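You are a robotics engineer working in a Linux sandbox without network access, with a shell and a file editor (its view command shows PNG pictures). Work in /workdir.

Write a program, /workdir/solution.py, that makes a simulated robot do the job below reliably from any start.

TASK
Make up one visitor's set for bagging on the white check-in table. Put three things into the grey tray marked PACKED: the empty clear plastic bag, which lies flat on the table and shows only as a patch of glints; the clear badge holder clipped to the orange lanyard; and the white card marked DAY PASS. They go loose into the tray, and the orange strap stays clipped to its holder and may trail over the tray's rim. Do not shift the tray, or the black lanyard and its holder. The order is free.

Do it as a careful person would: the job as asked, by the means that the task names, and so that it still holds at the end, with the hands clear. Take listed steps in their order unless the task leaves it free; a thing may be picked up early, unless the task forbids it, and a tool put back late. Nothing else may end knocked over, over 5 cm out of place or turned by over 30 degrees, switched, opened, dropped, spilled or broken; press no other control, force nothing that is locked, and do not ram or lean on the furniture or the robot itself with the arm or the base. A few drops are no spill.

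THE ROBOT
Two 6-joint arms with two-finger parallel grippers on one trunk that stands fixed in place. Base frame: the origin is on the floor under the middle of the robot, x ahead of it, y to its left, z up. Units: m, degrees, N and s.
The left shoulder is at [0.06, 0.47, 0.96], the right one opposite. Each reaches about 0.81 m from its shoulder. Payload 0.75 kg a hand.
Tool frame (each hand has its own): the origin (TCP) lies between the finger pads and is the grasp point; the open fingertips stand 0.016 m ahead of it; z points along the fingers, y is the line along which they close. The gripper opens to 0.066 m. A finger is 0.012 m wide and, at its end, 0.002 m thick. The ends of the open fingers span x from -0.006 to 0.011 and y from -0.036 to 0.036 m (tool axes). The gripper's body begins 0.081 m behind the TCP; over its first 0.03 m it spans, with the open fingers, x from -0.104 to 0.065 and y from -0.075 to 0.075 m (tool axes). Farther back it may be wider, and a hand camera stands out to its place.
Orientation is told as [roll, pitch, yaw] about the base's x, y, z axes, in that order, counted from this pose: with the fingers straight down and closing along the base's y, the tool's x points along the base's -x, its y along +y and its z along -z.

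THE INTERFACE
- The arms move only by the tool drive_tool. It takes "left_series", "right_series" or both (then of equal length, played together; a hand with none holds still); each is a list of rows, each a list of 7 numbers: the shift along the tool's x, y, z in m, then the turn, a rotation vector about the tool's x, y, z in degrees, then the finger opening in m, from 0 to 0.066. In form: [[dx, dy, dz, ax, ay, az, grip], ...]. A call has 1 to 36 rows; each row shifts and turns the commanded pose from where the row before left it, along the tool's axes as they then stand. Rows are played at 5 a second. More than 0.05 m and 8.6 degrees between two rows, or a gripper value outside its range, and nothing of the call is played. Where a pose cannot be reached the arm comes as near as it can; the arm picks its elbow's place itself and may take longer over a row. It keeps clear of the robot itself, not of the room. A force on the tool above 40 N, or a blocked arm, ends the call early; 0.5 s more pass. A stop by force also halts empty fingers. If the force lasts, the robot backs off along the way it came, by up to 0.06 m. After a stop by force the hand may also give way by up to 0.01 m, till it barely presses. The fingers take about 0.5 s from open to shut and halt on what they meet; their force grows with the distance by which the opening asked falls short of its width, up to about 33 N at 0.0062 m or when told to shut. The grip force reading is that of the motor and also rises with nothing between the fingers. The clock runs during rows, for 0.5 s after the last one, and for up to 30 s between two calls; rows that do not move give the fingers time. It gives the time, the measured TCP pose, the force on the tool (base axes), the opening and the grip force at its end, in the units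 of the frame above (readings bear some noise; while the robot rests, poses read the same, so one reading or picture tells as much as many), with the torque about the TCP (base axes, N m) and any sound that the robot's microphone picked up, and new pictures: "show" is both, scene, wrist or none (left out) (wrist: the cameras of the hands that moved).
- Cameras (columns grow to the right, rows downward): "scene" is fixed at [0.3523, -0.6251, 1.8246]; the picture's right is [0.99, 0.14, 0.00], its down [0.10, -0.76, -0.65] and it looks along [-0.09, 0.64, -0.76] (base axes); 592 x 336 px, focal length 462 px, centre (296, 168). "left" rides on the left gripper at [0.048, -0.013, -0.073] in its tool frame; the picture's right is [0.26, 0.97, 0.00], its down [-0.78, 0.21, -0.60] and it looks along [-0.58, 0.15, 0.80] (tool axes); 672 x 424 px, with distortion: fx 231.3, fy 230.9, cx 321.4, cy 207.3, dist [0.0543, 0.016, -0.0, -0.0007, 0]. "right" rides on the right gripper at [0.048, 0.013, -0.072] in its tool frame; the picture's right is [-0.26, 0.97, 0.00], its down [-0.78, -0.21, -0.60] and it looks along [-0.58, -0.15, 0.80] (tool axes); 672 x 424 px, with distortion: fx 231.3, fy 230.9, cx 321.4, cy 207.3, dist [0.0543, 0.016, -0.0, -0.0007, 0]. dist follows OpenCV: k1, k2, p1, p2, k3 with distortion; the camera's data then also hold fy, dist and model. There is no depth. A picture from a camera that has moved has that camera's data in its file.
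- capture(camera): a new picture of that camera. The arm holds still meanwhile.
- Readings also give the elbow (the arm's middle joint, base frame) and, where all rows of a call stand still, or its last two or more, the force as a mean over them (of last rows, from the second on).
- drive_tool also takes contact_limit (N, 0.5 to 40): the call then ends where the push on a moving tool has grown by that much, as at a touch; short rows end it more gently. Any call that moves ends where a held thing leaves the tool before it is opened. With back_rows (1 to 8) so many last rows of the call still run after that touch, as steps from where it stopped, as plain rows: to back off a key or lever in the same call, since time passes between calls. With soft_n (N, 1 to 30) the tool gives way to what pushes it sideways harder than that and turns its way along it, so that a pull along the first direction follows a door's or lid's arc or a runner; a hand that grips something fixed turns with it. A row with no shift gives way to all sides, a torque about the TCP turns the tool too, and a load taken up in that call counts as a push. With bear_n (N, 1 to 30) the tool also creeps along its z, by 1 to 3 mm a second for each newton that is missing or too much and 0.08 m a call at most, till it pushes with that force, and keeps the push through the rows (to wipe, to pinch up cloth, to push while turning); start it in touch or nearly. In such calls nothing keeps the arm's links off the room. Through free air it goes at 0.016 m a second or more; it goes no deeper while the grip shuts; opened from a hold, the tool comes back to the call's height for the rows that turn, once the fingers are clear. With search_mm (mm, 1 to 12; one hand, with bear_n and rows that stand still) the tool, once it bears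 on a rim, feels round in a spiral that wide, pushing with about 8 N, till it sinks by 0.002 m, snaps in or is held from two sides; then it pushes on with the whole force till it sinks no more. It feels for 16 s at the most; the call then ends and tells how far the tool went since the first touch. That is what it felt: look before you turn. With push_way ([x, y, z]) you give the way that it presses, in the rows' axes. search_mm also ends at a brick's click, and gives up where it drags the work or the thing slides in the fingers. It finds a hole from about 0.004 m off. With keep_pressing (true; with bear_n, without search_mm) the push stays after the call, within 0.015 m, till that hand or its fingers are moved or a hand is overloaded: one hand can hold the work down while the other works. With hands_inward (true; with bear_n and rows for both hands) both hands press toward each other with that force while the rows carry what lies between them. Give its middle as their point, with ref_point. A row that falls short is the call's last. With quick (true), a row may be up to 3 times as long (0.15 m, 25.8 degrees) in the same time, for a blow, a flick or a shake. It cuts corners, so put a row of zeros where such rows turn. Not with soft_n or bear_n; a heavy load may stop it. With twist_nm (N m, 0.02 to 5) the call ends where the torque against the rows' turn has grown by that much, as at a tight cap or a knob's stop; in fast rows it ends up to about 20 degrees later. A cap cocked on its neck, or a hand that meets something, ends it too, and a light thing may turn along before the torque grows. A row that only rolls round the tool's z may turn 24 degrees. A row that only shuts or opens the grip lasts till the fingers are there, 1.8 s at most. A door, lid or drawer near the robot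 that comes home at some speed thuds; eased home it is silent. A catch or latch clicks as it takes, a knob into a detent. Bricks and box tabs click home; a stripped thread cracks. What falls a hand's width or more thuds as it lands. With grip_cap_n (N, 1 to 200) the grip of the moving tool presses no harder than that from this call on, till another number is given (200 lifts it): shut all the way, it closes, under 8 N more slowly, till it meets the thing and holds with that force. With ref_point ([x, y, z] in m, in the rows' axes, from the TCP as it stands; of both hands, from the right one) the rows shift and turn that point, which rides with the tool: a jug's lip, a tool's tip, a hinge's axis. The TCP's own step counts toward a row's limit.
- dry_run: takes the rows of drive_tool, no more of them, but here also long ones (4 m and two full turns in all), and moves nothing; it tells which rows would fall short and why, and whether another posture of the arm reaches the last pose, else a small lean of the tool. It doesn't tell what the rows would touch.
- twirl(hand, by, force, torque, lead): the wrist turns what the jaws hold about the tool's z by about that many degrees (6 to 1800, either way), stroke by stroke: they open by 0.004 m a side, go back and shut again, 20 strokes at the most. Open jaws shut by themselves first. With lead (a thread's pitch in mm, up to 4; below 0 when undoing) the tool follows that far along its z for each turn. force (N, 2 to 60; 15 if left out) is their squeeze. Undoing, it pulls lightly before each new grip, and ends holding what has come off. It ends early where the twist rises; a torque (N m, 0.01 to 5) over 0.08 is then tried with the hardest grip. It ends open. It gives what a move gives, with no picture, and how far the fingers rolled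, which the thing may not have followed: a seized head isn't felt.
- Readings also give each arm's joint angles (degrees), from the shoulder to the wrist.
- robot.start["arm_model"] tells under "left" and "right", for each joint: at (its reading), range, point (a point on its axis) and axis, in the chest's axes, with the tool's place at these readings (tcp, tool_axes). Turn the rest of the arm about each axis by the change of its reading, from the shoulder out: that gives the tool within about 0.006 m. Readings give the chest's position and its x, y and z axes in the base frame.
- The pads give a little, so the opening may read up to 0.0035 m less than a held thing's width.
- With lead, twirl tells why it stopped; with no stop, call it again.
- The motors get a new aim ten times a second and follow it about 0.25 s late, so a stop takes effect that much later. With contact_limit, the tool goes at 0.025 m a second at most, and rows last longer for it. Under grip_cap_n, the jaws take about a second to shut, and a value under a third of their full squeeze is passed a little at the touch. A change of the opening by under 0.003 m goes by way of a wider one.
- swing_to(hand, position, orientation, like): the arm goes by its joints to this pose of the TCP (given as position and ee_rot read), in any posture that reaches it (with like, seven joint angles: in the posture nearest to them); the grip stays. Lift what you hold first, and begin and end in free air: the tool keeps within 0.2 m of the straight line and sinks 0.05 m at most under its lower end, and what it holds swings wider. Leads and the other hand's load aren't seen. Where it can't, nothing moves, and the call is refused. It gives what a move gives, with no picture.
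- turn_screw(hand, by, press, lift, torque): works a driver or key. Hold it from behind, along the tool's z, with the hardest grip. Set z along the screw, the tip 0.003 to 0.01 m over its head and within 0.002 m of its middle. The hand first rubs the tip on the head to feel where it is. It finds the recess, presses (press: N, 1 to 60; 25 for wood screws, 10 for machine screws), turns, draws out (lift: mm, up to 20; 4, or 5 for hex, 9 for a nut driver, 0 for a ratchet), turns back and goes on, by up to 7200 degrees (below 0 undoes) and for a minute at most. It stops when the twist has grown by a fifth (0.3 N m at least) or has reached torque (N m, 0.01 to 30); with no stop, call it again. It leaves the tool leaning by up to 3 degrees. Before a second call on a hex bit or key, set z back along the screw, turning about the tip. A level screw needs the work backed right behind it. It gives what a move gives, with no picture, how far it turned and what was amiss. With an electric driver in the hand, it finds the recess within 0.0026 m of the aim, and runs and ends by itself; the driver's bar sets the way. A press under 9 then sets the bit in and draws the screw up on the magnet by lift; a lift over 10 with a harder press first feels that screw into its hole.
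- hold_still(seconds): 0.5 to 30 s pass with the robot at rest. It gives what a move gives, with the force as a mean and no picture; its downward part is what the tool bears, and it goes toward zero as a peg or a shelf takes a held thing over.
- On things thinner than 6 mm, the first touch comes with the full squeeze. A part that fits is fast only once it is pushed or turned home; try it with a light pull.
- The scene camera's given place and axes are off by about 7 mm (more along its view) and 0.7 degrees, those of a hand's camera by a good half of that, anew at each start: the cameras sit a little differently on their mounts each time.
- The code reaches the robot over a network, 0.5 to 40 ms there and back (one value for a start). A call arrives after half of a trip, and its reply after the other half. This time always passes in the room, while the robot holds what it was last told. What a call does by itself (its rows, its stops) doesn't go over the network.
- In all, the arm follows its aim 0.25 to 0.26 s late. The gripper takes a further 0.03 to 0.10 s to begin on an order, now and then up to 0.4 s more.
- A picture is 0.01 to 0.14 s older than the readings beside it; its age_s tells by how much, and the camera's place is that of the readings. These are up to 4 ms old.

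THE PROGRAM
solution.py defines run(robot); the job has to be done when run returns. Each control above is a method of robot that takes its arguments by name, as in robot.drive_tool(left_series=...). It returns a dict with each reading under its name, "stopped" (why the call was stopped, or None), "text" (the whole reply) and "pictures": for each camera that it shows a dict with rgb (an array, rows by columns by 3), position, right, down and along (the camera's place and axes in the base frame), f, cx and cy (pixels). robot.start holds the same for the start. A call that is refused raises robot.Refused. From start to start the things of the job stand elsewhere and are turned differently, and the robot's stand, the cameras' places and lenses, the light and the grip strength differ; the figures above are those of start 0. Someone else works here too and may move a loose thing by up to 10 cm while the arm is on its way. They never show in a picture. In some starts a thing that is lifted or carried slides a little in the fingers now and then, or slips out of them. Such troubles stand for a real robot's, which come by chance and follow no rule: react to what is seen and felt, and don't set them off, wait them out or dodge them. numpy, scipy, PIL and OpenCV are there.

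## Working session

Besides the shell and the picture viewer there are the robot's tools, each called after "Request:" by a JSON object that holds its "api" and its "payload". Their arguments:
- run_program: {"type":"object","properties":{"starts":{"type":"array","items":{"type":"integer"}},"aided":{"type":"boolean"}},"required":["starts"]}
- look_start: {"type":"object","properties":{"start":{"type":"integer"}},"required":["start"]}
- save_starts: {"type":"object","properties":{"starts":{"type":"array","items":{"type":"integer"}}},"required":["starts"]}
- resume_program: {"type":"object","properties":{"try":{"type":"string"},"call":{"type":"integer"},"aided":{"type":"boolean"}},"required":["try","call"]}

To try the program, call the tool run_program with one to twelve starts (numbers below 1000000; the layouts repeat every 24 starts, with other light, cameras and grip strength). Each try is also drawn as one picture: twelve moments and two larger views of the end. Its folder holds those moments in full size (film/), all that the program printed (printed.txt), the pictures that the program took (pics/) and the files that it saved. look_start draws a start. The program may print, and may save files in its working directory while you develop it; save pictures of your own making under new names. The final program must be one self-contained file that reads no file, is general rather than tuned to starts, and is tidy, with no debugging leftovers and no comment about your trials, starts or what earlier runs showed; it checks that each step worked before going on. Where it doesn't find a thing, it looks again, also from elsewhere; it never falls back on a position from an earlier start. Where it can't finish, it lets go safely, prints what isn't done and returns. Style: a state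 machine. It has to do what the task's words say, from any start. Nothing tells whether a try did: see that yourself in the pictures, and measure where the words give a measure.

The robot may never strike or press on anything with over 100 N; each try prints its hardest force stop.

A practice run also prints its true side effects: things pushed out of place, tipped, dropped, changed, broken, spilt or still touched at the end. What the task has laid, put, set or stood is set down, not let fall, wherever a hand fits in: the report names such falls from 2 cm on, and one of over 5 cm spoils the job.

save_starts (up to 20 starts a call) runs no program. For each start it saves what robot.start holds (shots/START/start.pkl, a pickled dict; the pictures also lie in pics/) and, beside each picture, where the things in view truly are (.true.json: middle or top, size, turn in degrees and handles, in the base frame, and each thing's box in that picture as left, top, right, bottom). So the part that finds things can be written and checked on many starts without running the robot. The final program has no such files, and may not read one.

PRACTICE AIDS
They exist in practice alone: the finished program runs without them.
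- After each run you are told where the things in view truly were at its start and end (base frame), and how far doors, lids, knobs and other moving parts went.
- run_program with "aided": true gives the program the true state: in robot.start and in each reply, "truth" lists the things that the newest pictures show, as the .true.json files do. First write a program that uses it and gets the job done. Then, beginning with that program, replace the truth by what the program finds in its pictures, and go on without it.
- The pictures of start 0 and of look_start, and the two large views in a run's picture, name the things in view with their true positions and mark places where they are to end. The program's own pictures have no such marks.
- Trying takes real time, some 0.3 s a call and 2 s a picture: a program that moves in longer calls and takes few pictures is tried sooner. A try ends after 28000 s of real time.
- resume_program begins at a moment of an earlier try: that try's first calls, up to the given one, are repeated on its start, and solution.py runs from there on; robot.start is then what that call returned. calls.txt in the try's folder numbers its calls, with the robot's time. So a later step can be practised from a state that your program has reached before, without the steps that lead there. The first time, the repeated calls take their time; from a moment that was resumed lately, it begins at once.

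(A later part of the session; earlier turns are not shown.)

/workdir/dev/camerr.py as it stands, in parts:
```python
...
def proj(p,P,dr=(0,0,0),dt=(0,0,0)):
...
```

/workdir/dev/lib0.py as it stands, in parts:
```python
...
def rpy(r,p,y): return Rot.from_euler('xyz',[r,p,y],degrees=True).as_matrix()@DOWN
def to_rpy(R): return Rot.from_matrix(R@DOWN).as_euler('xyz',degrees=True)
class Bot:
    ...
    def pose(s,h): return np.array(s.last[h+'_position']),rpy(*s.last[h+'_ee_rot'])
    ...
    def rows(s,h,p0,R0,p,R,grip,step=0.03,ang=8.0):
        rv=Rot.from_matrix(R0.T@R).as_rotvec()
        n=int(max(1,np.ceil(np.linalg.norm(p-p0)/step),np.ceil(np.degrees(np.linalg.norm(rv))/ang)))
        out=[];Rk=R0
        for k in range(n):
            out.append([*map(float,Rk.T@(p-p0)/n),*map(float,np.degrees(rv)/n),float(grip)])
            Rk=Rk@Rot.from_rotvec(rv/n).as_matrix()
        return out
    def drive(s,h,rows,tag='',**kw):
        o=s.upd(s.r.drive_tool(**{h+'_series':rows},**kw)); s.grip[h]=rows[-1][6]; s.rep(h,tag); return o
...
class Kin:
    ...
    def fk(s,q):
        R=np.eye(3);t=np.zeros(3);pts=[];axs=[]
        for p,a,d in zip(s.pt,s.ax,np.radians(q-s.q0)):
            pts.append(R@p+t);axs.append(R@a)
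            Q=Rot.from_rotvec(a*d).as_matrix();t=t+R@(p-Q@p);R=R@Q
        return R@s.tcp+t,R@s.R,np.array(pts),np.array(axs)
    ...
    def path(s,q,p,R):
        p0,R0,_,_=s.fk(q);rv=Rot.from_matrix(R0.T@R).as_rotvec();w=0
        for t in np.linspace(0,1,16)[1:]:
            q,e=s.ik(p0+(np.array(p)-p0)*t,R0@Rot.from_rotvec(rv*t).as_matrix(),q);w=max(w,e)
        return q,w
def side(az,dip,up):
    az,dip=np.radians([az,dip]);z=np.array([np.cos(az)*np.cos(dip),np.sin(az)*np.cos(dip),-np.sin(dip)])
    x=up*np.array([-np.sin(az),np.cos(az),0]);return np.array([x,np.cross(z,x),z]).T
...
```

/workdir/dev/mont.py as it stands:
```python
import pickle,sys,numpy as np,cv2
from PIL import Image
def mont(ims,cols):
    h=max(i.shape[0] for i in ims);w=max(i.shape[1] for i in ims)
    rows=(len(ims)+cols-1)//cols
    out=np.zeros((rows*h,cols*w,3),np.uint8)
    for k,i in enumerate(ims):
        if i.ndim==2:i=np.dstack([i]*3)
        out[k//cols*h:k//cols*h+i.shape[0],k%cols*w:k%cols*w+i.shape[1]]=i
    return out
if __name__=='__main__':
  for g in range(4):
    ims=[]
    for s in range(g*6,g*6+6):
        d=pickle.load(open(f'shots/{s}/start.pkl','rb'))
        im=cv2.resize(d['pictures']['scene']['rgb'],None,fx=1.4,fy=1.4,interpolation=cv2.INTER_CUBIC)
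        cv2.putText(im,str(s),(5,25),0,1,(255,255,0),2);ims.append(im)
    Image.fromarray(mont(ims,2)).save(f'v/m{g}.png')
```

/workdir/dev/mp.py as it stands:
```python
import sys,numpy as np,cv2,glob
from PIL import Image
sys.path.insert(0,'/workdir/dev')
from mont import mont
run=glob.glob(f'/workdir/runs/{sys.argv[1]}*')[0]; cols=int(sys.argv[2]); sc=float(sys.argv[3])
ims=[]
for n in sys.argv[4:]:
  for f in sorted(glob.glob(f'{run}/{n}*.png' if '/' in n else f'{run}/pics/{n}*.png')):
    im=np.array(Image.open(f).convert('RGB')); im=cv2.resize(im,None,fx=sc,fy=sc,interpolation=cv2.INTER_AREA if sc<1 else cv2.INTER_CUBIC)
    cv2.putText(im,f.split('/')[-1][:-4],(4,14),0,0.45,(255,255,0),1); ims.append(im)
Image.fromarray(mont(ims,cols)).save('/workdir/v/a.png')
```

```bash
cd /workdir; cat > dev/fit2.py <<'E'
import sys;sys.path.insert(0,'dev')
from lib0 import *
from camerr import proj,pts
from mont import mont
from PIL import Image
from scipy.optimize import least_squares
from scipy.ndimage import map_coordinates
np.set_printoptions(precision=1)
def moved(p,dR,org,dt):
    q=dict(p)
    for k in('right','down','along'):q[k]=dR@p[k]
    q['position']=dR@(p['position']-org)+org+dt;return q
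def model(truth,cam,ex):
    P=[];N=[];T=[]
    def seg(a,b,n,k):
        for t in np.linspace(.08,.92,k):P.append(a+(b-a)*t);N.append(n);T.append((b-a)/np.linalg.norm(b-a))
    for name,t in truth.items():
        if name not in('day pass','packed tray'):continue
        R=Rot.from_euler('z',t['yaw'],degrees=True).as_matrix();c=np.array(t['centre']);c[2]=.94
        for i in(0,1):
            for sg in(1,-1):
                n=sg*R[:,i];m=c+n*t['size'][i]/2;d=R[:,1-i]*t['size'][1-i]/2
                if name=='packed tray':
                    if (cam-m)@n<0:m=m+[0,0,.05]
                    seg(m-d,m+d,n,10)
                else: seg(m-d,m+d,-n,10)
    seg(np.array([ex,-.5,.94]),np.array([ex,-.3,.94]),np.array([1,0,0]),12);seg(np.array([ex,.2,.94]),np.array([ex,.6,.94]),np.array([1,0,0]),20)
    return np.array(P),np.array(N),np.array(T)
ims=[]
for s,ex in((14,.25),(12,.3)):
    st,log=pickle.load(open(f'runs/004_start{s}/log.pkl','rb'))
    for h in('left','right'):
        K=Kin(st,h);obs=[];tr={t['name']:t for t in st['truth']}
        for hh,_,_,o in [(h,0,0,st)]+log:
            tr=dict(tr,**{t['name']:t for t in o['truth']})
            if hh!=h:continue
            p=o['pictures'][h];q=np.array(o[h+'_joint angles'])[[0,1,3,4,5,6]]
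            L=np.log(cv2.GaussianBlur(p['rgb'].astype(np.float32).mean(2),(0,0),.7)+5)
            obs.append((p,model(tr,p['position'],ex),np.array(o[h+'_position']),rpy(*o[h+'_ee_rot']),q,K.fk(q),L))
        fm=cv2.dilate((np.max([o[0]['rgb'].max(2) for o in obs],0)<75).astype(np.uint8),np.ones((15,15)))
        fm[:110]=0
        def cam(ob,v):
            p,T,pos,R,q,f0,L=ob
            f1=K.fk(q+v[6:12]);dR=f1[1]@f0[1].T@R@Rot.from_rotvec(v[:3],degrees=True).as_matrix()@R.T
            return moved(p,dR,pos,f1[0]-f0[0]+R@v[3:6]/1000)
        def match(v,rad):
            M=[]
            for ob in obs:
                c=cam(ob,v);P,N,T=ob[1];u=proj(c,P);t=proj(c,P+T*1e-3)-u;n=np.c_[-t[:,1],t[:,0]];n/=np.linalg.norm(n,axis=1)[:,None]
                n*=np.sign(((proj(c,P+N*1e-3)-u)*n).sum(1))[:,None]
                k=np.arange(-rad,rad+.1,.25);S=u[:,None]+k[None,:,None]*n[:,None]
                f=lambda I,S,o=1:map_coordinates(I,[S[...,1],S[...,0]],order=o,cval=np.nan)
                g=f(ob[6],S+n[:,None])-f(ob[6],S-n[:,None]);ok=np.isfinite(g).all(1)&((P-c['position'])@c['along']>0.03)&(f(fm.astype(float),S,0).max(1)==0)
                g=np.nan_to_num(g);ok&=g.max(1)>.07
                M.append((P[ok],(u+k[g.argmax(1)][:,None]*n)[ok],n[ok]))
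            return M
        v=np.zeros(12)
        for name,mask,rads in(('tool',[1]*6+[0]*6,(25,15,10,8)),('joint',[.1]*3+[.2]*3+[1]*6,(8,5)),('both',[1]*12,(5,4))):
          for rad in rads:
            M=match(v,rad)
            def res(w):
                return np.concatenate([((proj(cam(ob,w*mask),P)-u)*n).sum(1) for ob,(P,u,n) in zip(obs,M)]+[w[:3]/4,w[3:6]/10,w[6:]/3])
            r=least_squares(res,v,loss='soft_l1',f_scale=1);v=r.x*mask
          print(s,h,name,len(r.fun),round(np.median(np.abs(r.fun[:-12])),2),v)
        for ob,(P,u,n) in list(zip(obs,M))[1:14:3]:
            im=ob[0]['rgb'].copy()
            for a in proj(cam(ob,v),P):cv2.circle(im,tuple(a.round().astype(int)),2,(255,0,0),-1)
            ims.append(cv2.resize(im,None,fx=.5,fy=.5))
Image.fromarray(mont(ims,4)).save('v/a.png')
E
time python dev/fit2.py
```

```text
14 left tool 390 3.83 [ -3.2  -0.2   5.7 -12.8  -5.6  11.1   0.    0.    0.    0.    0.    0. ]
14 left joint 466 0.42 [-0.  -0.2  0.  -2.1 -3.5  3.8  1.6 -0.5  0.5 -4.  -0.9 -3.1]
14 left both 466 0.49 [-0.  -0.2  1.  -2.2 -3.6  3.7  1.6 -0.5  0.5 -4.  -1.  -2.1]
14 right tool 226 1.09 [ -0.4  -1.1   3.6   3.6   6.2 -11.6   0.    0.    0.    0.    0.    0. ]
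14 right joint 233 0.35 [ 0.1 -0.1  0.  -0.2  4.2 -6.9 -0.  -0.1 -0.3  0.7 -0.   3.1]
14 right both 234 0.33 [ 0.2 -0.   2.2 -0.7  4.6 -7.  -0.1 -0.4  0.3  0.8 -0.4  0.9]
12 left tool 498 3.05 [-4.   0.2 -2.1 -5.1 -9.5  3.4  0.   0.   0.   0.   0.   0. ]
12 left joint 589 0.49 [-0.4  0.1 -0.   5.4 -2.3  0.6  1.5 -0.5  0.6 -3.1 -1.4  3.3]
12 left both 596 0.49 [-0.4  0.2 -2.4  5.4 -2.2  0.6  1.5 -0.5  0.6 -3.1 -1.4  0.9]
12 right tool 232 0.87 [ -1.   -0.5   2.1   5.2   3.1 -19.3   0.    0.    0.    0.    0.    0. ]
12 right joint 226 0.5 [ 0.1 -0.6  0.  -1.7 -0.6  1.   0.4  1.  -6.   1.   5.   2.5]
12 right both 225 0.49 [  0.7  -0.2   1.2  -6.4   2.3  18.9   0.    1.4 -10.5   1.6   8.5   1.1]
real	0m6.411s
user	0m6.314s
sys	0m0.180s
```

```bash
cd /workdir; python - <<'E'
import sys;sys.path.insert(0,'dev')
from lib0 import *
np.set_printoptions(precision=1)
st,log=pickle.load(open(f'runs/004_start14/log.pkl','rb'))
for h,p,R,o in log:
    print(h,o['clock'],(p*1000).round(),(o[h+'_position']-p)*1000,Rot.from_matrix(rpy(*o[h+'_ee_rot'])@R.T).as_rotvec(degrees=True),o[h+'_mean force'])
print([k for k in o])
E
cat > dev/e3.py <<'E'
def run(robot):
    b=Bot(robot); h='left'
    Z=lambda n=2:[[0,0,0,0,0,0,b.grip[h]]]*n
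    def go(p,R=None,grip=None,step=0.03,tag='go',still=2,**kw):
        p0,R0=b.pose(h);R=R0 if R is None else R
        if grip is not None:b.grip[h]=grip
        print('   aim',np.array(p),to_rpy(R).round(1))
        o=b.drive(h,b.rows(h,p0,R0,np.array(p,float),R,b.grip[h],step)+Z(still),tag,**kw)
        for l in o['text'].split('\n'):
            if not l.startswith(('left_','right_','chest','clock','left joints')):print('   >>',l)
        return o
    def card():
        t=b.truth['day pass'];print('   CARD',t['centre'],t['yaw'],t['tilt'],t['foot_top_z']);return np.array(t['centre'])
    c=card();R=rpy(0,0,0)
    go(c+[0,0,0.05],R,0.0)
    go(c+[0,0,0.03],R,0.0)
    b.drive(h,Z(6),'bear',bear_n=4)
    p=b.pose(h)[0]
    go([.268,.235,p[2]],R,step=.008,tag='drag',bear_n=4,show='wrist');card()
    p=b.pose(h)[0]
    go(p+[0,0,.03],R,step=.01,tag='lift',show='wrist');c=card()
    go(p+[0,0,.10],R,.066,tag='lift',show='wrist');c=card()
    S=side(10,15,1)
    go([.19,c[1]+.01,1.02],S,.04)
    go([.19,c[1]+.01,.946],S,.04,show='both');card()
    go([.225,c[1]+.015,.946],S,.04,step=.008,show='both');card()
    b.grip[h]=0;b.drive(h,Z(3),'close',show='both');card()
    p=b.pose(h)[0]
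    go(p+[0,0,.05],S,step=.015,show='both');card()
    t=np.array(b.truth['packed tray']['centre'])
    go([.33,.2,1.09],side(-20,35,1),show='both');card()
    S=side(-30,55,1)
    go([t[0]-.02,t[1]+.01,1.09],S,show='both');card()
E
cat dev/lib0.py dev/e3.py > solution.py
```

```text
left 1.7 [ 372.  170. 1160.] [-2.2  0.6  1.6] [-0.1  0.3  0. ] [-13.87, 12.82, -14.5]
left 4.2 [ 395.   15. 1140.] [2.1 0.9 3.1] [-0.2 -0.4  0.4] [2.82, -3.42, 8.8]
left 6.6 [ 395.   15. 1140.] [ 1.3 -0.5 -3.8] [ 0.4 -0.  -0.5] [2.21, -1.76, 4.45]
left 10.3 [ 395.   15. 1140.] [ 0.  -1.8 -3.2] [0.  0.4 0.5] [5.83, -8.07, 8.03]
left 13.2 [ 445.   85. 1160.] [  1.8  -5.5 -16.9] [ 1.1  1.3 -0.8] [4.65, -6.07, -3.54]
left 16.2 [ 408.  355. 1080.] [1.2 4.  7.2] [-1.8 -0.6  0.4] [13.85, -5.15, 4.82]
left 18.3 [ 348.  355. 1020.] [-1.9  0.1  8.6] [-0.4 -1.6  0.3] [1.66, 0.03, 4.71]
left 20.8 [ 348.  355. 1020.] [-1.7 -0.4 -0.8] [-0.2  0.1 -0.7] [0.62, -1.57, 5.5]
left 23.3 [ 348.  355. 1020.] [-1.   0.9 -2.2] [0.3 0.3 0.2] [-1.8, 1.16, 1.84]
left 25.8 [ 348.  355. 1020.] [-1.2  0.4 -2.3] [0.1 0.5 0. ] [-8.36, 3.41, -5.57]
left 30.0 [ 348.  355. 1100.] [ 1.  -0.8 -3.2] [-0.   0.4  0.2] [-8.2, 2.13, -10.29]
left 31.7 [ 348.  355. 1000.] [ 2.6  1.3 -0.1] [0.5 0.5 0.2] [11.7, -5.74, 2.86]
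left 33.6 [ 348.  325. 1020.] [-3.5  1.6  2.8] [-0.5 -1.1 -0.1] [-5.18, 10.29, -4.17]
left 36.1 [ 348.  355. 1140.] [-0.6 -1.7  1. ] [ 0.1 -0.2 -0.1] [-11.59, 3.9, -11.61]
right 39.0 [ 330. -200. 1150.] [-0.6 -0.4 -1. ] [-0.5 -0.3  0.2] [-12.28, -12.97, -14.83]
right 41.6 [ 395.  -45. 1140.] [ 0.4 -2.1 -1.4] [-0.6  0.2 -0.4] [-13.58, -17.98, -12.65]
right 43.9 [ 395.  -45. 1140.] [0.8 2.3 0.2] [ 0.  -0.2  0.4] [-8.62, -11.69, -7.44]
right 47.6 [ 395.  -45. 1140.] [ 1.1  2.  -3.8] [ 0.   0.3 -0.3] [-1.78, -2.1, -2.77]
right 50.1 [ 345. -115. 1190.] [-2.3 -1.6  3.6] [ 0.4 -0.8  0.6] [-14.44, -17.07, -19.81]
['stopped', 'text', 'clock', 'left_position', 'left_ee_rot', 'left_ft_force', 'left_mean force', 'left_wrist_torque', 'left_width', 'left_grasp_force', 'left_joint angles', 'left_elbow', 'right_position', 'right_ee_rot', 'right_ft_force', 'right_mean force', 'right_wrist_torque', 'right_width', 'right_grasp_force', 'right_joint angles', 'right_elbow', "right joints allow a turn about the tool's z of", 'chest position', 'chest axes', 'truth', 'pictures']
```

Request:
{"api": "run_program", "payload": {"starts": [0], "aided": true}}

```text
start 0: the program ran to its end; ended at 26 s after 13 calls; force stops 0; side effects: none; picture: runs/005_start0/film.png
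truly, at the start (base frame, m): plastic bag middle [0.568, 0.213, 0.941], its own corners [[0.628, 0.147, 0.943], [0.652, 0.244, 0.941], [0.509, 0.279, 0.94], [0.485, 0.182, 0.941]], 100% lying open; packed tray middle [0.36, 0.007, 0.965], turned 87.0 degrees; orange lanyard's badge holder middle [0.282, -0.18, 0.942], turned 180.0 degrees; day pass middle [0.354, 0.235, 0.94], turned -56.0 degrees; swivel ring middle [0.355, -0.17, 0.942], turned to 0.0 degrees (shut 0.0, open 360.0); tape crimp middle [0.373, -0.163, 0.942], turned to -0.6 degrees (shut -170.0, open 170.0); orange lanyard middle [0.388, -0.161, 0.947], its own corners [[0.391, -0.166, 0.941], [0.391, -0.166, 0.943], [0.384, -0.148, 0.943], [0.384, -0.148, 0.941]], 75% lying open; short black lanyard middle [0.591, -0.324, 0.947], its own corners [[0.603, -0.23, 0.944], [0.621, -0.238, 0.946], [0.603, -0.23, 0.946], [0.621, -0.238, 0.944]], 80% lying open
truly, at the end (base frame, m): plastic bag middle [0.568, 0.213, 0.941], its own corners [[0.628, 0.147, 0.943], [0.652, 0.244, 0.941], [0.509, 0.279, 0.94], [0.485, 0.182, 0.941]], 100% lying open; packed tray middle [0.36, 0.007, 0.965], turned 87.0 degrees; orange lanyard's badge holder middle [0.282, -0.18, 0.942], turned 180.0 degrees; day pass middle [0.376, 0.284, 0.94], turned -55.0 degrees; orange lanyard middle [0.388, -0.161, 0.947], its own corners [[0.391, -0.166, 0.941], [0.391, -0.166, 0.943], [0.384, -0.148, 0.943], [0.384, -0.148, 0.941]], 75% lying open; tape crimp middle [0.373, -0.163, 0.942], turned to -0.6 degrees (shut -170.0, open 170.0); swivel ring middle [0.355, -0.17, 0.942], turned to 0.0 degrees (shut 0.0, open 360.0); snap hook middle [0.635, -0.182, 0.944], turned to 137.5 degrees (shut -75.0, open 143.0); swivel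 ring middle [0.626, -0.202, 0.945], turned to 0.0 degrees (shut 0.0, open 360.0); short black lanyard middle [0.591, -0.324, 0.947], its own corners [[0.603, -0.23, 0.944], [0.621, -0.238, 0.946], [0.603, -0.23, 0.946], [0.621, -0.238, 0.944]], 80% lying open; tape crimp middle [0.618, -0.219, 0.945], turned to -0.3 degrees (shut -170.0, open 170.0); short black lanyard's badge holder middle [0.652, -0.217, 0.942], turned -72.0 degrees
truly, parts that move: swivel ring turns from 0 (shut) to 360 (open) degrees: 0 at the start, 0 to 0 on the way, 0 at the end; tape crimp turns from -170 (shut) to 170 (open) degrees: -0.6 at the start, -0.6 to -0.6 on the way, -0.6 at the end; tape crimp turns from -170 (shut) to 170 (open) degrees: -0.6 at the start, -0.6 to -0.6 on the way, -0.6 at the end; swivel ring turns from 0 (shut) to 360 (open) degrees: 0 at the start, 0 to 0 on the way, 0 at the end; snap hook turns from -75 (shut) to 143 (open) degrees: 137.5 at the start, 137.5 to 137.5 on the way, 137.5 at the end; swivel ring turns from 0 (shut) to 360 (open) degrees: 0 at the start, 0 to 0 on the way, 0 at the end; tape crimp turns from -170 (shut) to 170 (open) degrees: -0.3 at the start, -0.3 to -0.3 on the way, -0.3 at the end
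   CARD [0.354, 0.235, 0.94] -56.0 0 [0.94, 0.94]
   aim [0.354 0.235 0.99 ] [0. 0. 0.]
go         t=2.4 p=[0.3547, 0.2327, 0.9994] r=[-0.4, -0.5, -0.1] F=[0.5, -2.1, 5.8] w=0.0 g=25.2 stop=None
   aim [0.354 0.235 0.97 ] [0. 0. 0.]
go         t=3.5 p=[0.3538, 0.2358, 0.9681] r=[-0.3, 0.1, -0.1] F=[0.2, -2.0, 6.3] w=0.0 g=26.2 stop=None
bear       t=5.2 p=[0.3538, 0.2358, 0.9564] r=[-0.3, 0.2, -0.1] F=[0.6, -1.2, 7.3] w=0.0 g=25.7 stop=None
   aim [0.268  0.235  0.9564] [0. 0. 0.]
drag       t=8.3 p=[0.2757, 0.2355, 0.9562] r=[0.3, -0.8, 0.7] F=[14.6, -7.9, 6.3] w=0.0 g=25.5 stop=None
   CARD [0.376, 0.284, 0.94] -55.0 0 [0.94, 0.94]
   aim [0.2757 0.2355 0.9862] [0. 0. 0.]
lift       t=10.1 p=[0.2671, 0.2358, 0.9763] r=[1.3, 1.9, -0.2] F=[1.5, -1.6, -7.8] w=0.0 g=25.5 stop=None
   CARD [0.376, 0.284, 0.94] -55.0 0 [0.94, 0.94]
   aim [0.2757 0.2355 1.0562] [0. 0. 0.]
lift       t=11.6 p=[0.2745, 0.2358, 1.0568] r=[0.0, 0.1, -0.4] F=[0.3, -2.4, -7.5] w=0.0659 g=0.1 stop=None
   CARD [0.376, 0.284, 0.94] -55.0 0 [0.94, 0.94]
   aim [0.19  0.294 1.02 ] [ 75.  -0. -80.]
go         t=15.3 p=[0.1921, 0.2928, 1.0263] r=[75.5, -1.9, -79.8] F=[0.2, -4.5, 1.1] w=0.04 g=0.0 stop=None
   aim [0.19  0.294 0.946] [ 75.  -0. -80.]
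go         t=16.9 p=[0.1905, 0.2956, 0.9486] r=[75.8, -0.2, -79.9] F=[0.7, -2.1, 6.9] w=0.04 g=0.2 stop=None
   CARD [0.376, 0.284, 0.94] -55.0 0 [0.94, 0.94]
   aim [0.225 0.299 0.946] [ 75.  -0. -80.]
go         t=18.8 p=[0.2239, 0.3001, 0.942] r=[75.0, 1.1, -80.1] F=[-4.0, -8.8, -7.5] w=0.04 g=0.1 stop=None
   CARD [0.376, 0.284, 0.94] -55.0 0 [0.94, 0.94]
close      t=20.1 p=[0.2243, 0.3005, 0.942] r=[75.0, 1.1, -80.0] F=[-2.5, -3.1, -4.7] w=0.0 g=25.4 stop=None
   CARD [0.376, 0.284, 0.94] -55.0 0 [0.94, 0.94]
   aim [0.2243 0.3005 0.992 ] [ 75.  -0. -80.]
go         t=21.9 p=[0.2257, 0.3018, 0.989] r=[75.0, 0.7, -80.5] F=[-1.5, -1.5, -11.1] w=0.0 g=26.2 stop=None
   CARD [0.376, 0.284, 0.94] -55.0 0 [0.94, 0.94]
   aim [0.33 0.2  1.09] [  55.    0. -110.]
go         t=24.0 p=[0.3261, 0.2021, 1.091] r=[55.0, -1.1, -109.4] F=[-7.7, 8.7, -5.1] w=0.0 g=25.7 stop=None
   CARD [0.376, 0.284, 0.94] -55.0 0 [0.94, 0.94]
   aim [0.34  0.017 1.09 ] [  35.    0. -120.]
go         t=26.4 p=[0.3424, 0.0159, 1.0939] r=[35.2, 0.0, -120.1] F=[-7.3, 17.3, -9.0] w=0.0 g=25.7 stop=None
   CARD [0.376, 0.284, 0.94] -55.0 0 [0.94, 0.94]
```

```bash
cd /workdir; cat >> dev/lib0.py <<'E'
import builtins
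_LOG=[]
def print(*a):
    if not _LOG:_LOG.append(open('log.txt','w'))
    builtins.print(*a,file=_LOG[0],flush=True)
class H:
    def __init__(s,b,h): s.b=b;s.h=h
    def Z(s,n=2): return [[0,0,0,0,0,0,s.b.grip[s.h]]]*n
    @property
    def p(s): return s.b.pose(s.h)[0]
    @property
    def R(s): return s.b.pose(s.h)[1]
    def drive(s,rows,tag,**kw):
        o=s.b.drive(s.h,rows,tag,**kw)
        for l in o['text'].split('\n'):
            if not l.startswith(('left_','right_','chest','clock','left joints','right joints')):print('   >>',l)
        return o
    def go(s,p,R=None,grip=None,step=0.03,tag='go',still=1,**kw):
        b,h=s.b,s.h
        p0,R0=b.pose(h);R=R0 if R is None else R
        if grip is not None:b.grip[h]=grip
        return s.drive(b.rows(h,p0,R0,np.array(p,float),R,b.grip[h],step)+s.Z(still),tag+str(np.round(p,3)),**kw)
    def set(s,g,n=3,**kw):
        s.b.grip[s.h]=g;return s.drive(s.Z(n),'grip',**kw)
    def see(s,n):
        t=s.b.truth[n];print('   ==',n[-10:],t['centre'],t.get('yaw'),t.get('tilt'),t.get('foot_top_z'),t.get('own_corners',''));return np.array(t['centre'])
E
cat > dev/e3.py <<'E'
def run(robot):
    b=Bot(robot); a=H(b,'left');go=a.go
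    card=lambda:a.see('day pass')
    c=card();R=rpy(0,0,0)
    go(c+[0,0,0.07],R,0.0,show='wrist');c=card()
    go(c+[0,0,0.03],R,0.0,show='wrist');c=card()
    go(c+[0,0,0.025],R,0.0)
    a.drive(a.Z(6),'bear',bear_n=4)
    go([.268,.235,a.p[2]],R,step=.008,tag='drag',bear_n=4,show='wrist');card()
    p=a.p
    go(p+[0,0,.03],R,step=.01,tag='lift',show='wrist');c=card()
    go(p+[0,0,.10],R,.066,tag='lift',show='wrist');c=card()
    S=side(10,15,1)
    go([.19,c[1]+.01,1.02],S,.04)
    go([.19,c[1]+.01,.946],S,.04,show='both');card()
    go([.225,c[1]+.015,.948],S,.04,step=.008,show='both');card()
    a.set(0,show='both');card()
    go(a.p+[0,0,.05],S,step=.015,show='both');card()
    t=np.array(b.truth['packed tray']['centre'])
    go([.33,.2,1.09],side(-20,35,1),show='both');card()
    S=side(-30,50,1)
    go([t[0]-.0,t[1]+.01,1.09],S,show='both');card()
    foot=b.truth['day pass']['foot_top_z'][0]
    go(a.p+[0,0,.948-foot],S,step=.01,show='both');card()
    a.set(.012,show='both');card()
    d=np.array([np.cos(np.radians(-30)),np.sin(np.radians(-30)),0])
    hgt=a.p[2]-.943;L=hgt/np.sin(np.radians(50));piv=a.p+d*L*np.cos(np.radians(50));piv[2]=.943
    for th,g in((35,.02),(20,.02)):
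        go(piv+L*(-d*np.cos(np.radians(th))+np.array([0,0,np.sin(np.radians(th))])),side(-30,58,1),g,step=.008,show='both');card()
    go(a.p-d*.025,step=.006,show='both');card()
    go(a.p+[0,0,.1],show='both');card()
E
cat dev/lib0.py dev/e3.py > solution.py
```

```text
(no output)
```

Request:
{"api": "run_program", "payload": {"starts": [0], "aided": true}}

```text
start 0: the program ran to its end; ended at 38 s after 20 calls; force stops 0; side effects: none; picture: runs/006_start0/film.png
truly, at the start (base frame, m): plastic bag middle [0.568, 0.213, 0.941], its own corners [[0.628, 0.147, 0.943], [0.652, 0.244, 0.941], [0.509, 0.279, 0.94], [0.485, 0.182, 0.941]], 100% lying open; packed tray middle [0.36, 0.007, 0.965], turned 87.0 degrees; orange lanyard's badge holder middle [0.282, -0.18, 0.942], turned 180.0 degrees; day pass middle [0.354, 0.235, 0.94], turned -56.0 degrees; swivel ring middle [0.355, -0.17, 0.942], turned to 0.0 degrees (shut 0.0, open 360.0); tape crimp middle [0.373, -0.163, 0.942], turned to -0.6 degrees (shut -170.0, open 170.0); orange lanyard middle [0.388, -0.161, 0.947], its own corners [[0.391, -0.166, 0.941], [0.391, -0.166, 0.943], [0.384, -0.148, 0.943], [0.384, -0.148, 0.941]], 75% lying open; short black lanyard middle [0.591, -0.324, 0.947], its own corners [[0.603, -0.23, 0.944], [0.621, -0.238, 0.946], [0.603, -0.23, 0.946], [0.621, -0.238, 0.944]], 80% lying open
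truly, at the end (base frame, m): plastic bag middle [0.568, 0.213, 0.941], its own corners [[0.628, 0.147, 0.943], [0.652, 0.244, 0.941], [0.509, 0.279, 0.94], [0.485, 0.182, 0.941]], 100% lying open; packed tray middle [0.36, 0.007, 0.965], turned 87.0 degrees; orange lanyard's badge holder middle [0.282, -0.18, 0.942], turned 180.0 degrees; day pass middle [0.297, 0.269, 0.94], turned -99.0 degrees; tape crimp middle [0.373, -0.163, 0.942], turned to -0.6 degrees (shut -170.0, open 170.0); swivel ring middle [0.355, -0.17, 0.942], turned to 0.0 degrees (shut 0.0, open 360.0); orange lanyard middle [0.388, -0.161, 0.947], its own corners [[0.391, -0.166, 0.941], [0.391, -0.166, 0.943], [0.384, -0.148, 0.943], [0.384, -0.148, 0.941]], 75% lying open; short black lanyard middle [0.591, -0.324, 0.947], its own corners [[0.603, -0.23, 0.944], [0.621, -0.238, 0.946], [0.603, -0.23, 0.946], [0.621, -0.238, 0.944]], 80% lying open
truly, parts that move: swivel ring turns from 0 (shut) to 360 (open) degrees: 0 at the start, 0 to 0 on the way, 0 at the end; tape crimp turns from -170 (shut) to 170 (open) degrees: -0.6 at the start, -0.6 to -0.6 on the way, -0.6 at the end; tape crimp turns from -170 (shut) to 170 (open) degrees: -0.6 at the start, -0.6 to -0.6 on the way, -0.6 at the end; swivel ring turns from 0 (shut) to 360 (open) degrees: 0 at the start, 0 to 0 on the way, 0 at the end; snap hook turns from -75 (shut) to 143 (open) degrees: 137.5 at the start, 137.5 to 137.5 on the way, 137.5 at the end; swivel ring turns from 0 (shut) to 360 (open) degrees: 0 at the start, 0 to 0 on the way, 0 at the end; tape crimp turns from -170 (shut) to 170 (open) degrees: -0.3 at the start, -0.3 to -0.3 on the way, -0.3 at the end
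```

```bash
cd /workdir; cat runs/006_start0/log.txt; ls runs/006_start0/pics | grep left.png | tr '\n' ' '
```

```text
   == day pass [0.354, 0.235, 0.94] -56.0 0 [0.94, 0.94] 
go[0.354 0.235 1.01 ] t=2.1 p=[0.3544, 0.2333, 1.0192] r=[-0.5, -0.6, -0.1] F=[0.4, -2.0, 5.8] w=0.0 g=25.3 stop=None
   == day pass [0.354, 0.235, 0.94] -56.0 0 [0.94, 0.94] 
go[0.354 0.235 0.97 ] t=3.3 p=[0.354, 0.2343, 0.9691] r=[0.1, 0.2, -0.1] F=[0.4, -2.1, 6.4] w=0.0 g=26.3 stop=None
   == day pass [0.391, 0.306, 0.94] -62.0 0 [0.94, 0.94] 
go[0.391 0.306 0.965] t=4.6 p=[0.3889, 0.3034, 0.9564] r=[0.0, 0.9, 0.0] F=[10.6, -8.1, 5.9] w=0.0 g=25.7 stop=None
bear       t=6.3 p=[0.3892, 0.3037, 0.9562] r=[-0.2, 0.5, 0.0] F=[3.8, -5.3, 6.7] w=0.0 g=25.4 stop=None
drag[0.268 0.235 0.956] t=10.7 p=[0.2743, 0.2401, 0.9566] r=[0.5, -0.7, 0.5] F=[12.1, -6.4, 10.0] w=0.0 g=26.1 stop=None
   == day pass [0.293, 0.265, 0.94] -66.0 0 [0.94, 0.941] 
lift[0.274 0.24  0.987] t=12.2 p=[0.2675, 0.241, 0.9763] r=[1.1, 1.1, -0.1] F=[-0.2, -2.9, -8.5] w=0.0 g=25.9 stop=None
   == day pass [0.292, 0.265, 0.94] -66.0 0 [0.94, 0.94] 
lift[0.274 0.24  1.057] t=13.5 p=[0.2775, 0.2393, 1.0552] r=[-0.1, 0.5, -0.1] F=[-0.3, -2.0, -8.2] w=0.0659 g=0.0 stop=None
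   == day pass [0.292, 0.265, 0.94] -66.0 0 [0.94, 0.94] 
go[0.19  0.275 1.02 ] t=17.1 p=[0.191, 0.2739, 1.029] r=[75.5, -2.5, -80.0] F=[1.7, -2.2, 4.4] w=0.04 g=0.0 stop=None
go[0.19  0.275 0.946] t=18.4 p=[0.1911, 0.2766, 0.9508] r=[76.0, 0.6, -80.2] F=[-1.6, -1.9, 7.1] w=0.04 g=0.0 stop=None
   == day pass [0.292, 0.265, 0.94] -66.0 0 [0.94, 0.94] 
go[0.225 0.28  0.948] t=20.1 p=[0.2231, 0.2823, 0.9414] r=[75.1, 1.2, -79.9] F=[-3.6, -9.9, -6.0] w=0.04 g=0.0 stop=None
   == day pass [0.292, 0.265, 0.94] -66.0 0 [0.94, 0.94] 
grip       t=21.5 p=[0.2233, 0.2825, 0.9414] r=[75.1, 0.8, -79.8] F=[-2.7, -5.2, -3.0] w=0.0 g=25.7 stop=None
   == day pass [0.297, 0.269, 0.94] -99.0 0 [0.94, 0.94] 
go[0.223 0.282 0.991] t=23.0 p=[0.2235, 0.2838, 0.9878] r=[74.8, 0.9, -80.0] F=[2.5, -1.0, -10.9] w=0.0 g=26.0 stop=None
   == day pass [0.297, 0.269, 0.94] -99.0 0 [0.94, 0.94] 
go[0.33 0.2  1.09] t=25.0 p=[0.3255, 0.203, 1.0951] r=[55.1, -1.0, -109.8] F=[-6.6, 8.2, -5.3] w=0.0 g=25.5 stop=None
   == day pass [0.297, 0.269, 0.94] -99.0 0 [0.94, 0.94] 
go[0.36  0.017 1.09 ] t=27.1 p=[0.3625, 0.0137, 1.0887] r=[40.2, 0.1, -120.1] F=[-7.6, 15.2, -7.4] w=0.0 g=25.4 stop=None
   == day pass [0.297, 0.269, 0.94] -99.0 0 [0.94, 0.94] 
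go[0.362 0.014 1.097] t=28.1 p=[0.3618, 0.0137, 1.0972] r=[40.0, 0.2, -120.3] F=[-7.8, 16.5, -8.3] w=0.0 g=26.0 stop=None
   == day pass [0.297, 0.269, 0.94] -99.0 0 [0.94, 0.94] 
grip       t=30.3 p=[0.3618, 0.0135, 1.0973] r=[40.0, 0.1, -120.3] F=[-0.6, -0.6, -0.6] w=0.0118 g=0.0 stop=None
   == day pass [0.297, 0.269, 0.94] -99.0 0 [0.94, 0.94] 
go[0.331 0.031 1.059] t=32.4 p=[0.3348, 0.0281, 1.0446] r=[30.8, 0.9, -120.0] F=[9.4, -16.4, 2.8] w=0.02 g=0.1 stop=None
   == day pass [0.297, 0.269, 0.94] -99.0 0 [0.94, 0.94] 
go[0.31  0.043 1.012] t=34.3 p=[0.31, 0.0447, 1.013] r=[31.8, -0.1, -119.8] F=[8.5, -16.8, 3.0] w=0.02 g=0.0 stop=None
   == day pass [0.297, 0.269, 0.94] -99.0 0 [0.94, 0.94] 
go[0.288 0.057 1.013] t=36.1 p=[0.2887, 0.0572, 1.0135] r=[32.0, -0.1, -119.8] F=[7.3, -16.7, 2.5] w=0.02 g=0.1 stop=None
   == day pass [0.297, 0.269, 0.94] -99.0 0 [0.94, 0.94] 
go[0.289 0.057 1.114] t=37.6 p=[0.2859, 0.059, 1.1153] r=[32.1, -0.1, -119.8] F=[0.0, 1.5, -8.4] w=0.02 g=0.0 stop=None
   == day pass [0.297, 0.269, 0.94] -99.0 0 [0.94, 0.94] 
000_left.png 001_left.png 002_left.png 006_left.png 007_left.png 009_left.png 011_left.png 012_left.png 013_left.png 014_left.png 015_left.png 016_left.png 017_left.png 018_left.png 019_left.png 020_left.png 021_left.png 022_left.png 
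```

```bash
cd /workdir; cat > dev/e4.py <<'E'
def run(robot):
    b=Bot(robot); b.rep=lambda *a:None; h='left'
    p,R=b.pose(h);rec=[]
    def mv(d,n,still=0,tag='',**kw):
        nonlocal p
        d=np.array(d,float);rows=[[*map(float,R.T@d/n),0,0,0,.066]]*n+[[0,0,0,0,0,0,.066]]*still
        o=b.drive(h,rows,**kw);p=p+d;rec.append((p,rows,o))
        print(o['clock'],(d*1000).round(),n,still,kw,'err',((o[h+'_position']-p)*1000).round(1),o[h+'_ft_force'],o['stopped'] or '')
    mv(np.array([.36,.45,1.13])-p,12);mv([0,0,0],2)
    for rep in range(2):
        mv([0,0,-.04],2);mv([0,0,0],2);mv([0,0,.04],2);mv([0,0,0],2);mv([0,0,-.04],10);mv([0,0,0],10);mv([0,0,.04],10)
        mv([0,0,-.003],1);mv([0,0,-.003],1);mv([0,0,-.003],1);mv([0,0,.003],1);mv([0,0,.003],1);mv([0,0,.003],1)
        mv([.06,0,0],3);mv([0,0,0],2);mv([-.06,0,0],3);mv([0,.04,0],2);mv([0,-.04,0],2)
        mv([0,0,-.03],6,contact_limit=5);mv([0,0,.03],2,4)
        if not rep:mv([0,0,-.1],4)
    mv([0,0,-.09],18,contact_limit=4);mv([0,0,0],2);mv([0,0,.01],2);mv([0,0,.04],2)
    pickle.dump(rec,open('rec.pkl','wb'))
E
cat dev/lib0.py dev/e4.py > solution.py
```

```text
(no output)
```

Request:
{"api": "run_program", "payload": {"starts": [0], "aided": true}}

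```text
start 0: the program ran to its end; ended at 56 s after 47 calls; force stops 0; side effects: none; picture: runs/007_start0/film.png
truly, at the start (base frame, m): plastic bag middle [0.568, 0.213, 0.941], its own corners [[0.628, 0.147, 0.943], [0.652, 0.244, 0.941], [0.509, 0.279, 0.94], [0.485, 0.182, 0.941]], 100% lying open; packed tray middle [0.36, 0.007, 0.965], turned 87.0 degrees; orange lanyard's badge holder middle [0.282, -0.18, 0.942], turned 180.0 degrees; day pass middle [0.354, 0.235, 0.94], turned -56.0 degrees; swivel ring middle [0.355, -0.17, 0.942], turned to 0.0 degrees (shut 0.0, open 360.0); tape crimp middle [0.373, -0.163, 0.942], turned to -0.6 degrees (shut -170.0, open 170.0); orange lanyard middle [0.388, -0.161, 0.947], its own corners [[0.391, -0.166, 0.941], [0.391, -0.166, 0.943], [0.384, -0.148, 0.943], [0.384, -0.148, 0.941]], 75% lying open; short black lanyard middle [0.591, -0.324, 0.947], its own corners [[0.603, -0.23, 0.944], [0.621, -0.238, 0.946], [0.603, -0.23, 0.946], [0.621, -0.238, 0.944]], 80% lying open
truly, at the end (base frame, m): plastic bag middle [0.568, 0.213, 0.941], its own corners [[0.628, 0.147, 0.943], [0.652, 0.244, 0.941], [0.509, 0.279, 0.94], [0.485, 0.182, 0.941]], 100% lying open; packed tray middle [0.36, 0.007, 0.965], turned 87.0 degrees; orange lanyard's badge holder middle [0.282, -0.18, 0.942], turned 180.0 degrees; day pass middle [0.354, 0.235, 0.94], turned -56.0 degrees; swivel ring middle [0.355, -0.17, 0.942], turned to 0.0 degrees (shut 0.0, open 360.0); tape crimp middle [0.373, -0.163, 0.942], turned to -0.6 degrees (shut -170.0, open 170.0); orange lanyard middle [0.388, -0.161, 0.947], its own corners [[0.391, -0.166, 0.941], [0.391, -0.166, 0.943], [0.384, -0.148,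 0.943], [0.384, -0.148, 0.941]], 75% lying open; short black lanyard middle [0.591, -0.324, 0.947], its own corners [[0.603, -0.23, 0.944], [0.621, -0.238, 0.946], [0.603, -0.23, 0.946], [0.621, -0.238, 0.944]], 80% lying open; check-in sign middle [0.72, 0.547, 0.961], turned -88.0 degrees
truly, parts that move: swivel ring turns from 0 (shut) to 360 (open) degrees: 0 at the start, 0 to 0 on the way, 0 at the end; tape crimp turns from -170 (shut) to 170 (open) degrees: -0.6 at the start, -0.6 to -0.6 on the way, -0.6 at the end
```

```bash
cd /workdir; cat runs/007_start0/log.txt
```

```text
2.9 [ 67. 250. -47.] 12 0 {} err [-0.2  0.9 -2.5] [10.2, -1.8, 7.7] 
3.9 [0. 0. 0.] 2 0 {} err [-0.3  1.8 -2.9] [9.1, -1.8, 7.6] 
4.8 [  0.   0. -40.] 2 0 {} err [ 1.2  1.8 -5. ] [13.7, -0.3, 6.1] 
5.7 [0. 0. 0.] 2 0 {} err [ 0.9  1.7 -5.8] [13.2, -1.0, 6.8] 
6.6 [ 0.  0. 40.] 2 0 {} err [-0.7  1.7 -2.4] [-9.7, 0.9, -9.8] 
7.6 [0. 0. 0.] 2 0 {} err [-0.7  1.8 -1.6] [-10.3, 1.3, -9.8] 
10.1 [  0.   0. -40.] 10 0 {} err [ 1.5  1.8 -3.8] [11.7, -1.4, 6.0] 
12.6 [0. 0. 0.] 10 0 {} err [ 1.2  1.8 -4.1] [10.9, -1.0, 4.6] 
15.2 [ 0.  0. 40.] 10 0 {} err [-1.9  2.1 -2.4] [-8.3, 0.6, -9.4] 
15.9 [ 0.  0. -3.] 1 0 {} err [-1.8  2.1  0.7] [0.4, 0.7, 2.7] 
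16.6 [ 0.  0. -3.] 1 0 {} err [-0.7  1.9  0.4] [4.0, 0.2, 6.9] 
17.3 [ 0.  0. -3.] 1 0 {} err [-0.7  1.9 -0.1] [5.3, -0.8, 8.0] 
18.1 [0. 0. 3.] 1 0 {} err [-1.   1.9 -3.2] [-3.4, 1.0, -5.4] 
18.8 [0. 0. 3.] 1 0 {} err [-1.3  1.8 -2.1] [-9.4, -0.5, -9.9] 
19.5 [0. 0. 3.] 1 0 {} err [-1.1  2.1 -1.9] [-11.9, 1.0, -9.7] 
20.6 [60.  0.  0.] 3 0 {} err [-2.1  0.3 -0.9] [-13.4, 0.1, -9.8] 
21.6 [0. 0. 0.] 2 0 {} err [-1.3  0.4 -0.5] [-14.4, -1.2, -10.1] 
22.7 [-60.   0.   0.] 3 0 {} err [ 2.2  2.4 -4.3] [13.9, 0.1, 8.1] 
23.6 [ 0. 40.  0.] 2 0 {} err [ 1.   1.3 -4.7] [2.1, -0.5, -5.7] 
24.5 [  0. -40.   0.] 2 0 {} err [ 1.5  4.3 -4.3] [2.8, 0.4, -3.8] 
25.5 [  0.   0. -30.] 6 0 {'contact_limit': 5} err [ 2.4  3.5 21. ] [3.4, 0.9, -2.8] stopped in row 2 (left hand): the force on the tool changed by as much as was asked; the commanded pose now lies on the row's line, as far along as the tool got
27.2 [ 0.  0. 30.] 2 4 {} err [-1.4  2.6 24.9] [-9.8, 1.5, -9.6] 
28.6 [   0.    0. -100.] 4 0 {} err [ 1.1  1.4 20.5] [13.4, -0.1, 5.0] 
29.5 [  0.   0. -40.] 2 0 {} err [-0.5 -0.5 25.1] [8.4, 0.0, 4.5] 
30.4 [0. 0. 0.] 2 0 {} err [-0.7 -0.5 24.4] [8.5, -0.1, 5.3] 
31.3 [ 0.  0. 40.] 2 0 {} err [-0.7 -0.6 16. ] [1.9, -0.7, -6.7] 
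32.3 [0. 0. 0.] 2 0 {} err [-0.5 -0.7 17.2] [2.0, 0.3, -8.0] 
34.8 [  0.   0. -40.] 10 0 {} err [ 0.5 -0.3 26.5] [3.6, 0.4, 6.6] 
37.3 [0. 0. 0.] 10 0 {} err [ 0.2 -0.4 26. ] [4.6, 1.2, 3.9] 
39.8 [ 0.  0. 40.] 10 0 {} err [-0.4 -0.1 16.7] [-0.9, -1.2, -7.7] 
40.6 [ 0.  0. -3.] 1 0 {} err [-0.5  0.3 20. ] [4.8, -1.4, -0.7] 
41.3 [ 0.  0. -3.] 1 0 {} err [ 1.4  0.3 22.1] [10.5, -1.4, 5.5] 
42.0 [ 0.  0. -3.] 1 0 {} err [ 1.9  0.2 22.5] [9.1, -1.2, 6.1] 
42.8 [0. 0. 3.] 1 0 {} err [ 0.8  0.2 19.5] [-0.3, 0.8, -6.4] 
43.5 [0. 0. 3.] 1 0 {} err [ 0.   0.3 17.4] [-1.9, 0.0, -6.5] 
44.2 [0. 0. 3.] 1 0 {} err [-0.2  0.2 17.3] [0.2, 1.2, -7.7] 
45.3 [60.  0.  0.] 3 0 {} err [-2.5 -0.3 22.1] [-12.8, -0.9, -8.0] 
46.2 [0. 0. 0.] 2 0 {} err [-1.7 -0.3 21.8] [-12.5, -0.5, -6.1] 
47.4 [-60.   0.   0.] 3 0 {} err [ 1.1  1.4 18.6] [12.9, -0.4, 5.5] 
48.3 [ 0. 40.  0.] 2 0 {} err [ 0.  -0.6 18.5] [6.2, -0.7, 0.5] 
49.2 [  0. -40.   0.] 2 0 {} err [-0.1  3.  18.1] [0.9, 1.3, -5.3] 
50.2 [  0.   0. -30.] 6 0 {'contact_limit': 5} err [ 0.   2.3 45.8] [-3.0, 1.3, -6.3] stopped in row 2 (left hand): the force on the tool changed by as much as was asked; the commanded pose now lies on the row's line, as far along as the tool got
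52.0 [ 0.  0. 30.] 2 4 {} err [-0.5  0.4 41.6] [-0.3, 1.2, -7.2] 
53.0 [  0.   0. -90.] 18 0 {'contact_limit': 4} err [  0.3   0.5 130.3] [2.3, 0.4, -1.1] stopped in row 2 (left hand): the force on the tool changed by as much as was asked; the commanded pose now lies on the row's line, as far along as the tool got
53.9 [0. 0. 0.] 2 0 {} err [  0.9   0.  130.3] [10.9, -1.3, 6.7] 
54.8 [ 0.  0. 10.] 2 0 {} err [  0.    0.2 126. ] [-2.5, -1.7, -7.7] 
55.7 [ 0.  0. 40.] 2 0 {} err [ -2.7   0.7 127.8] [-6.4, -0.8, -8.3] 
```

```bash
cd /workdir; python - <<'E'
import sys;sys.path.insert(0,'dev')
from lib0 import *
from builtins import print
np.set_printoptions(precision=2)
st=pickle.load(open('shots/0/start.pkl','rb'));K=Kin(st,'left');R0=rpy(*st['left_ee_rot'])
rec=pickle.load(open('runs/007_start0/rec.pkl','rb'))
D=[];T=[]
for i,(p,rows,o) in enumerate(rec[:41]):
    if i>=20:p=p+[0,0,.024]
    q=np.array(o['left_joint angles'])[[0,1,3,4,5,6]];pp,RR,pts,axs=K.fk(q)
    J=np.r_[np.cross(axs,pp-pts).T,axs.T]
    e=np.r_[p-o['left_position'],Rot.from_matrix(R0@rpy(*o['left_ee_rot']).T).as_rotvec()]
    dq=np.degrees(np.linalg.solve(J,e));tau=-J.T@np.r_[o['left_ft_force'],o['left_wrist_torque']]
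    D.append(dq);T.append(tau)
    if i%3==0:print(q,dq,tau)
D=np.array(D);T=np.array(T)
for j in range(6):
    a=np.polyfit(T[:,j],D[:,j],1);print(j,a,np.std(D[:,j]-np.polyval(a,T[:,j])).round(2))
E
```

```text
[  3.4  -9.3  87.5   0.4 102.8   3.5] [ 0.66 -0.35 -0.14 -0.75 -0.27  0.49] [-0.28  0.22  3.28 -0.14  1.65 -0.06]
[ 3.2 -9.9 96.5  0.4 94.9  3.3] [ 0.83 -0.84 -0.27 -0.75 -0.05  0.67] [-0.03  0.05  4.05  0.04  2.25 -0.03]
[ 3.2 -9.9 96.1  0.4 95.   3.3] [ 0.84 -0.78  0.05 -0.74 -0.14  0.68] [-0.2  -0.01  3.54 -0.04  1.98 -0.01]
[  3.2 -10.   88.1   0.4 102.3   3.3] [ 0.92  0.23 -0.1  -0.82 -0.29  0.74] [ 0.21  0.35  0.44  0.21 -0.33  0.01]
[  3.2 -10.   89.5   0.4 101.1   3.3] [ 0.89  0.15 -0.78 -0.82  0.37  0.74] [ 0.25 -0.67 -1.69  0.24 -0.28 -0.01]
[  2.9   1.5  74.9   0.4 103.8   3. ] [ 0.48  0.5  -0.8  -0.82  0.34  0.18] [-0.2  -0.91 -4.25 -0.   -2.33 -0.02]
[ -4.3  -8.8  87.4   0.4 102.9  -4.2] [ 0.75 -0.86 -0.05 -0.81 -0.36  0.58] [-0.14 -1.77 -1.06 -0.07  0.73 -0.06]
[  3.1  -8.8  81.6   0.3 107.3   3.1] [ 0.94  0.33 -0.17 -0.72 -0.03  0.83] [ 0.31 -0.6  -3.49  0.28 -1.61 -0.03]
[  3.7 -10.1 110.    0.3  80.6   3.5] [ 0.37 -0.03  0.1  -0.72 -0.33  0.59] [0.11 0.76 3.33 0.14 1.32 0.03]
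[  3.6 -10.1 109.7   0.3  80.7   3.5] [ 0.41  0.08  0.41 -0.7  -0.34  0.52] [0.15 1.41 2.46 0.21 0.33 0.04]
[  3.5 -10.2 103.8   0.3  87.7   3.4] [ 0.55 -0.64 -0.13 -0.75 -0.29  0.59] [-0.3  -1.    0.49 -0.11  0.61 -0.03]
[  3.5 -10.2 104.5   0.4  86.6   3.4] [ 0.53 -0.64 -0.22 -0.73  0.2   0.58] [ 0.23 -1.56 -1.63  0.19  0.29  0.  ]
[ 3.  -0.2 91.9  0.4 88.4  3. ] [ 0.37  0.62 -1.11 -0.79  0.73  0.4 ] [-0.52 -1.34 -4.7  -0.21 -2.19 -0.06]
[ -3.9 -10.2 103.7   0.4  87.8  -4.1] [ 0.36 -0.74 -0.31 -0.72  0.    0.5 ] [-0.28 -0.71  1.16 -0.12  0.9  -0.05]
0 [0.34 0.7 ] 0.24
1 [ 0.11 -0.26] 0.5
2 [ 0.1  -0.26] 0.26
3 [ 0.03 -0.76] 0.05
4 [-0.15  0.06] 0.23
5 [3.25 0.67] 0.16
```

```bash
cd /workdir; python dev/mp.py 006 3 0.75 006_left 009_left 011_left 012_left 012_scene 020_scene
```

```text
(no output)
```

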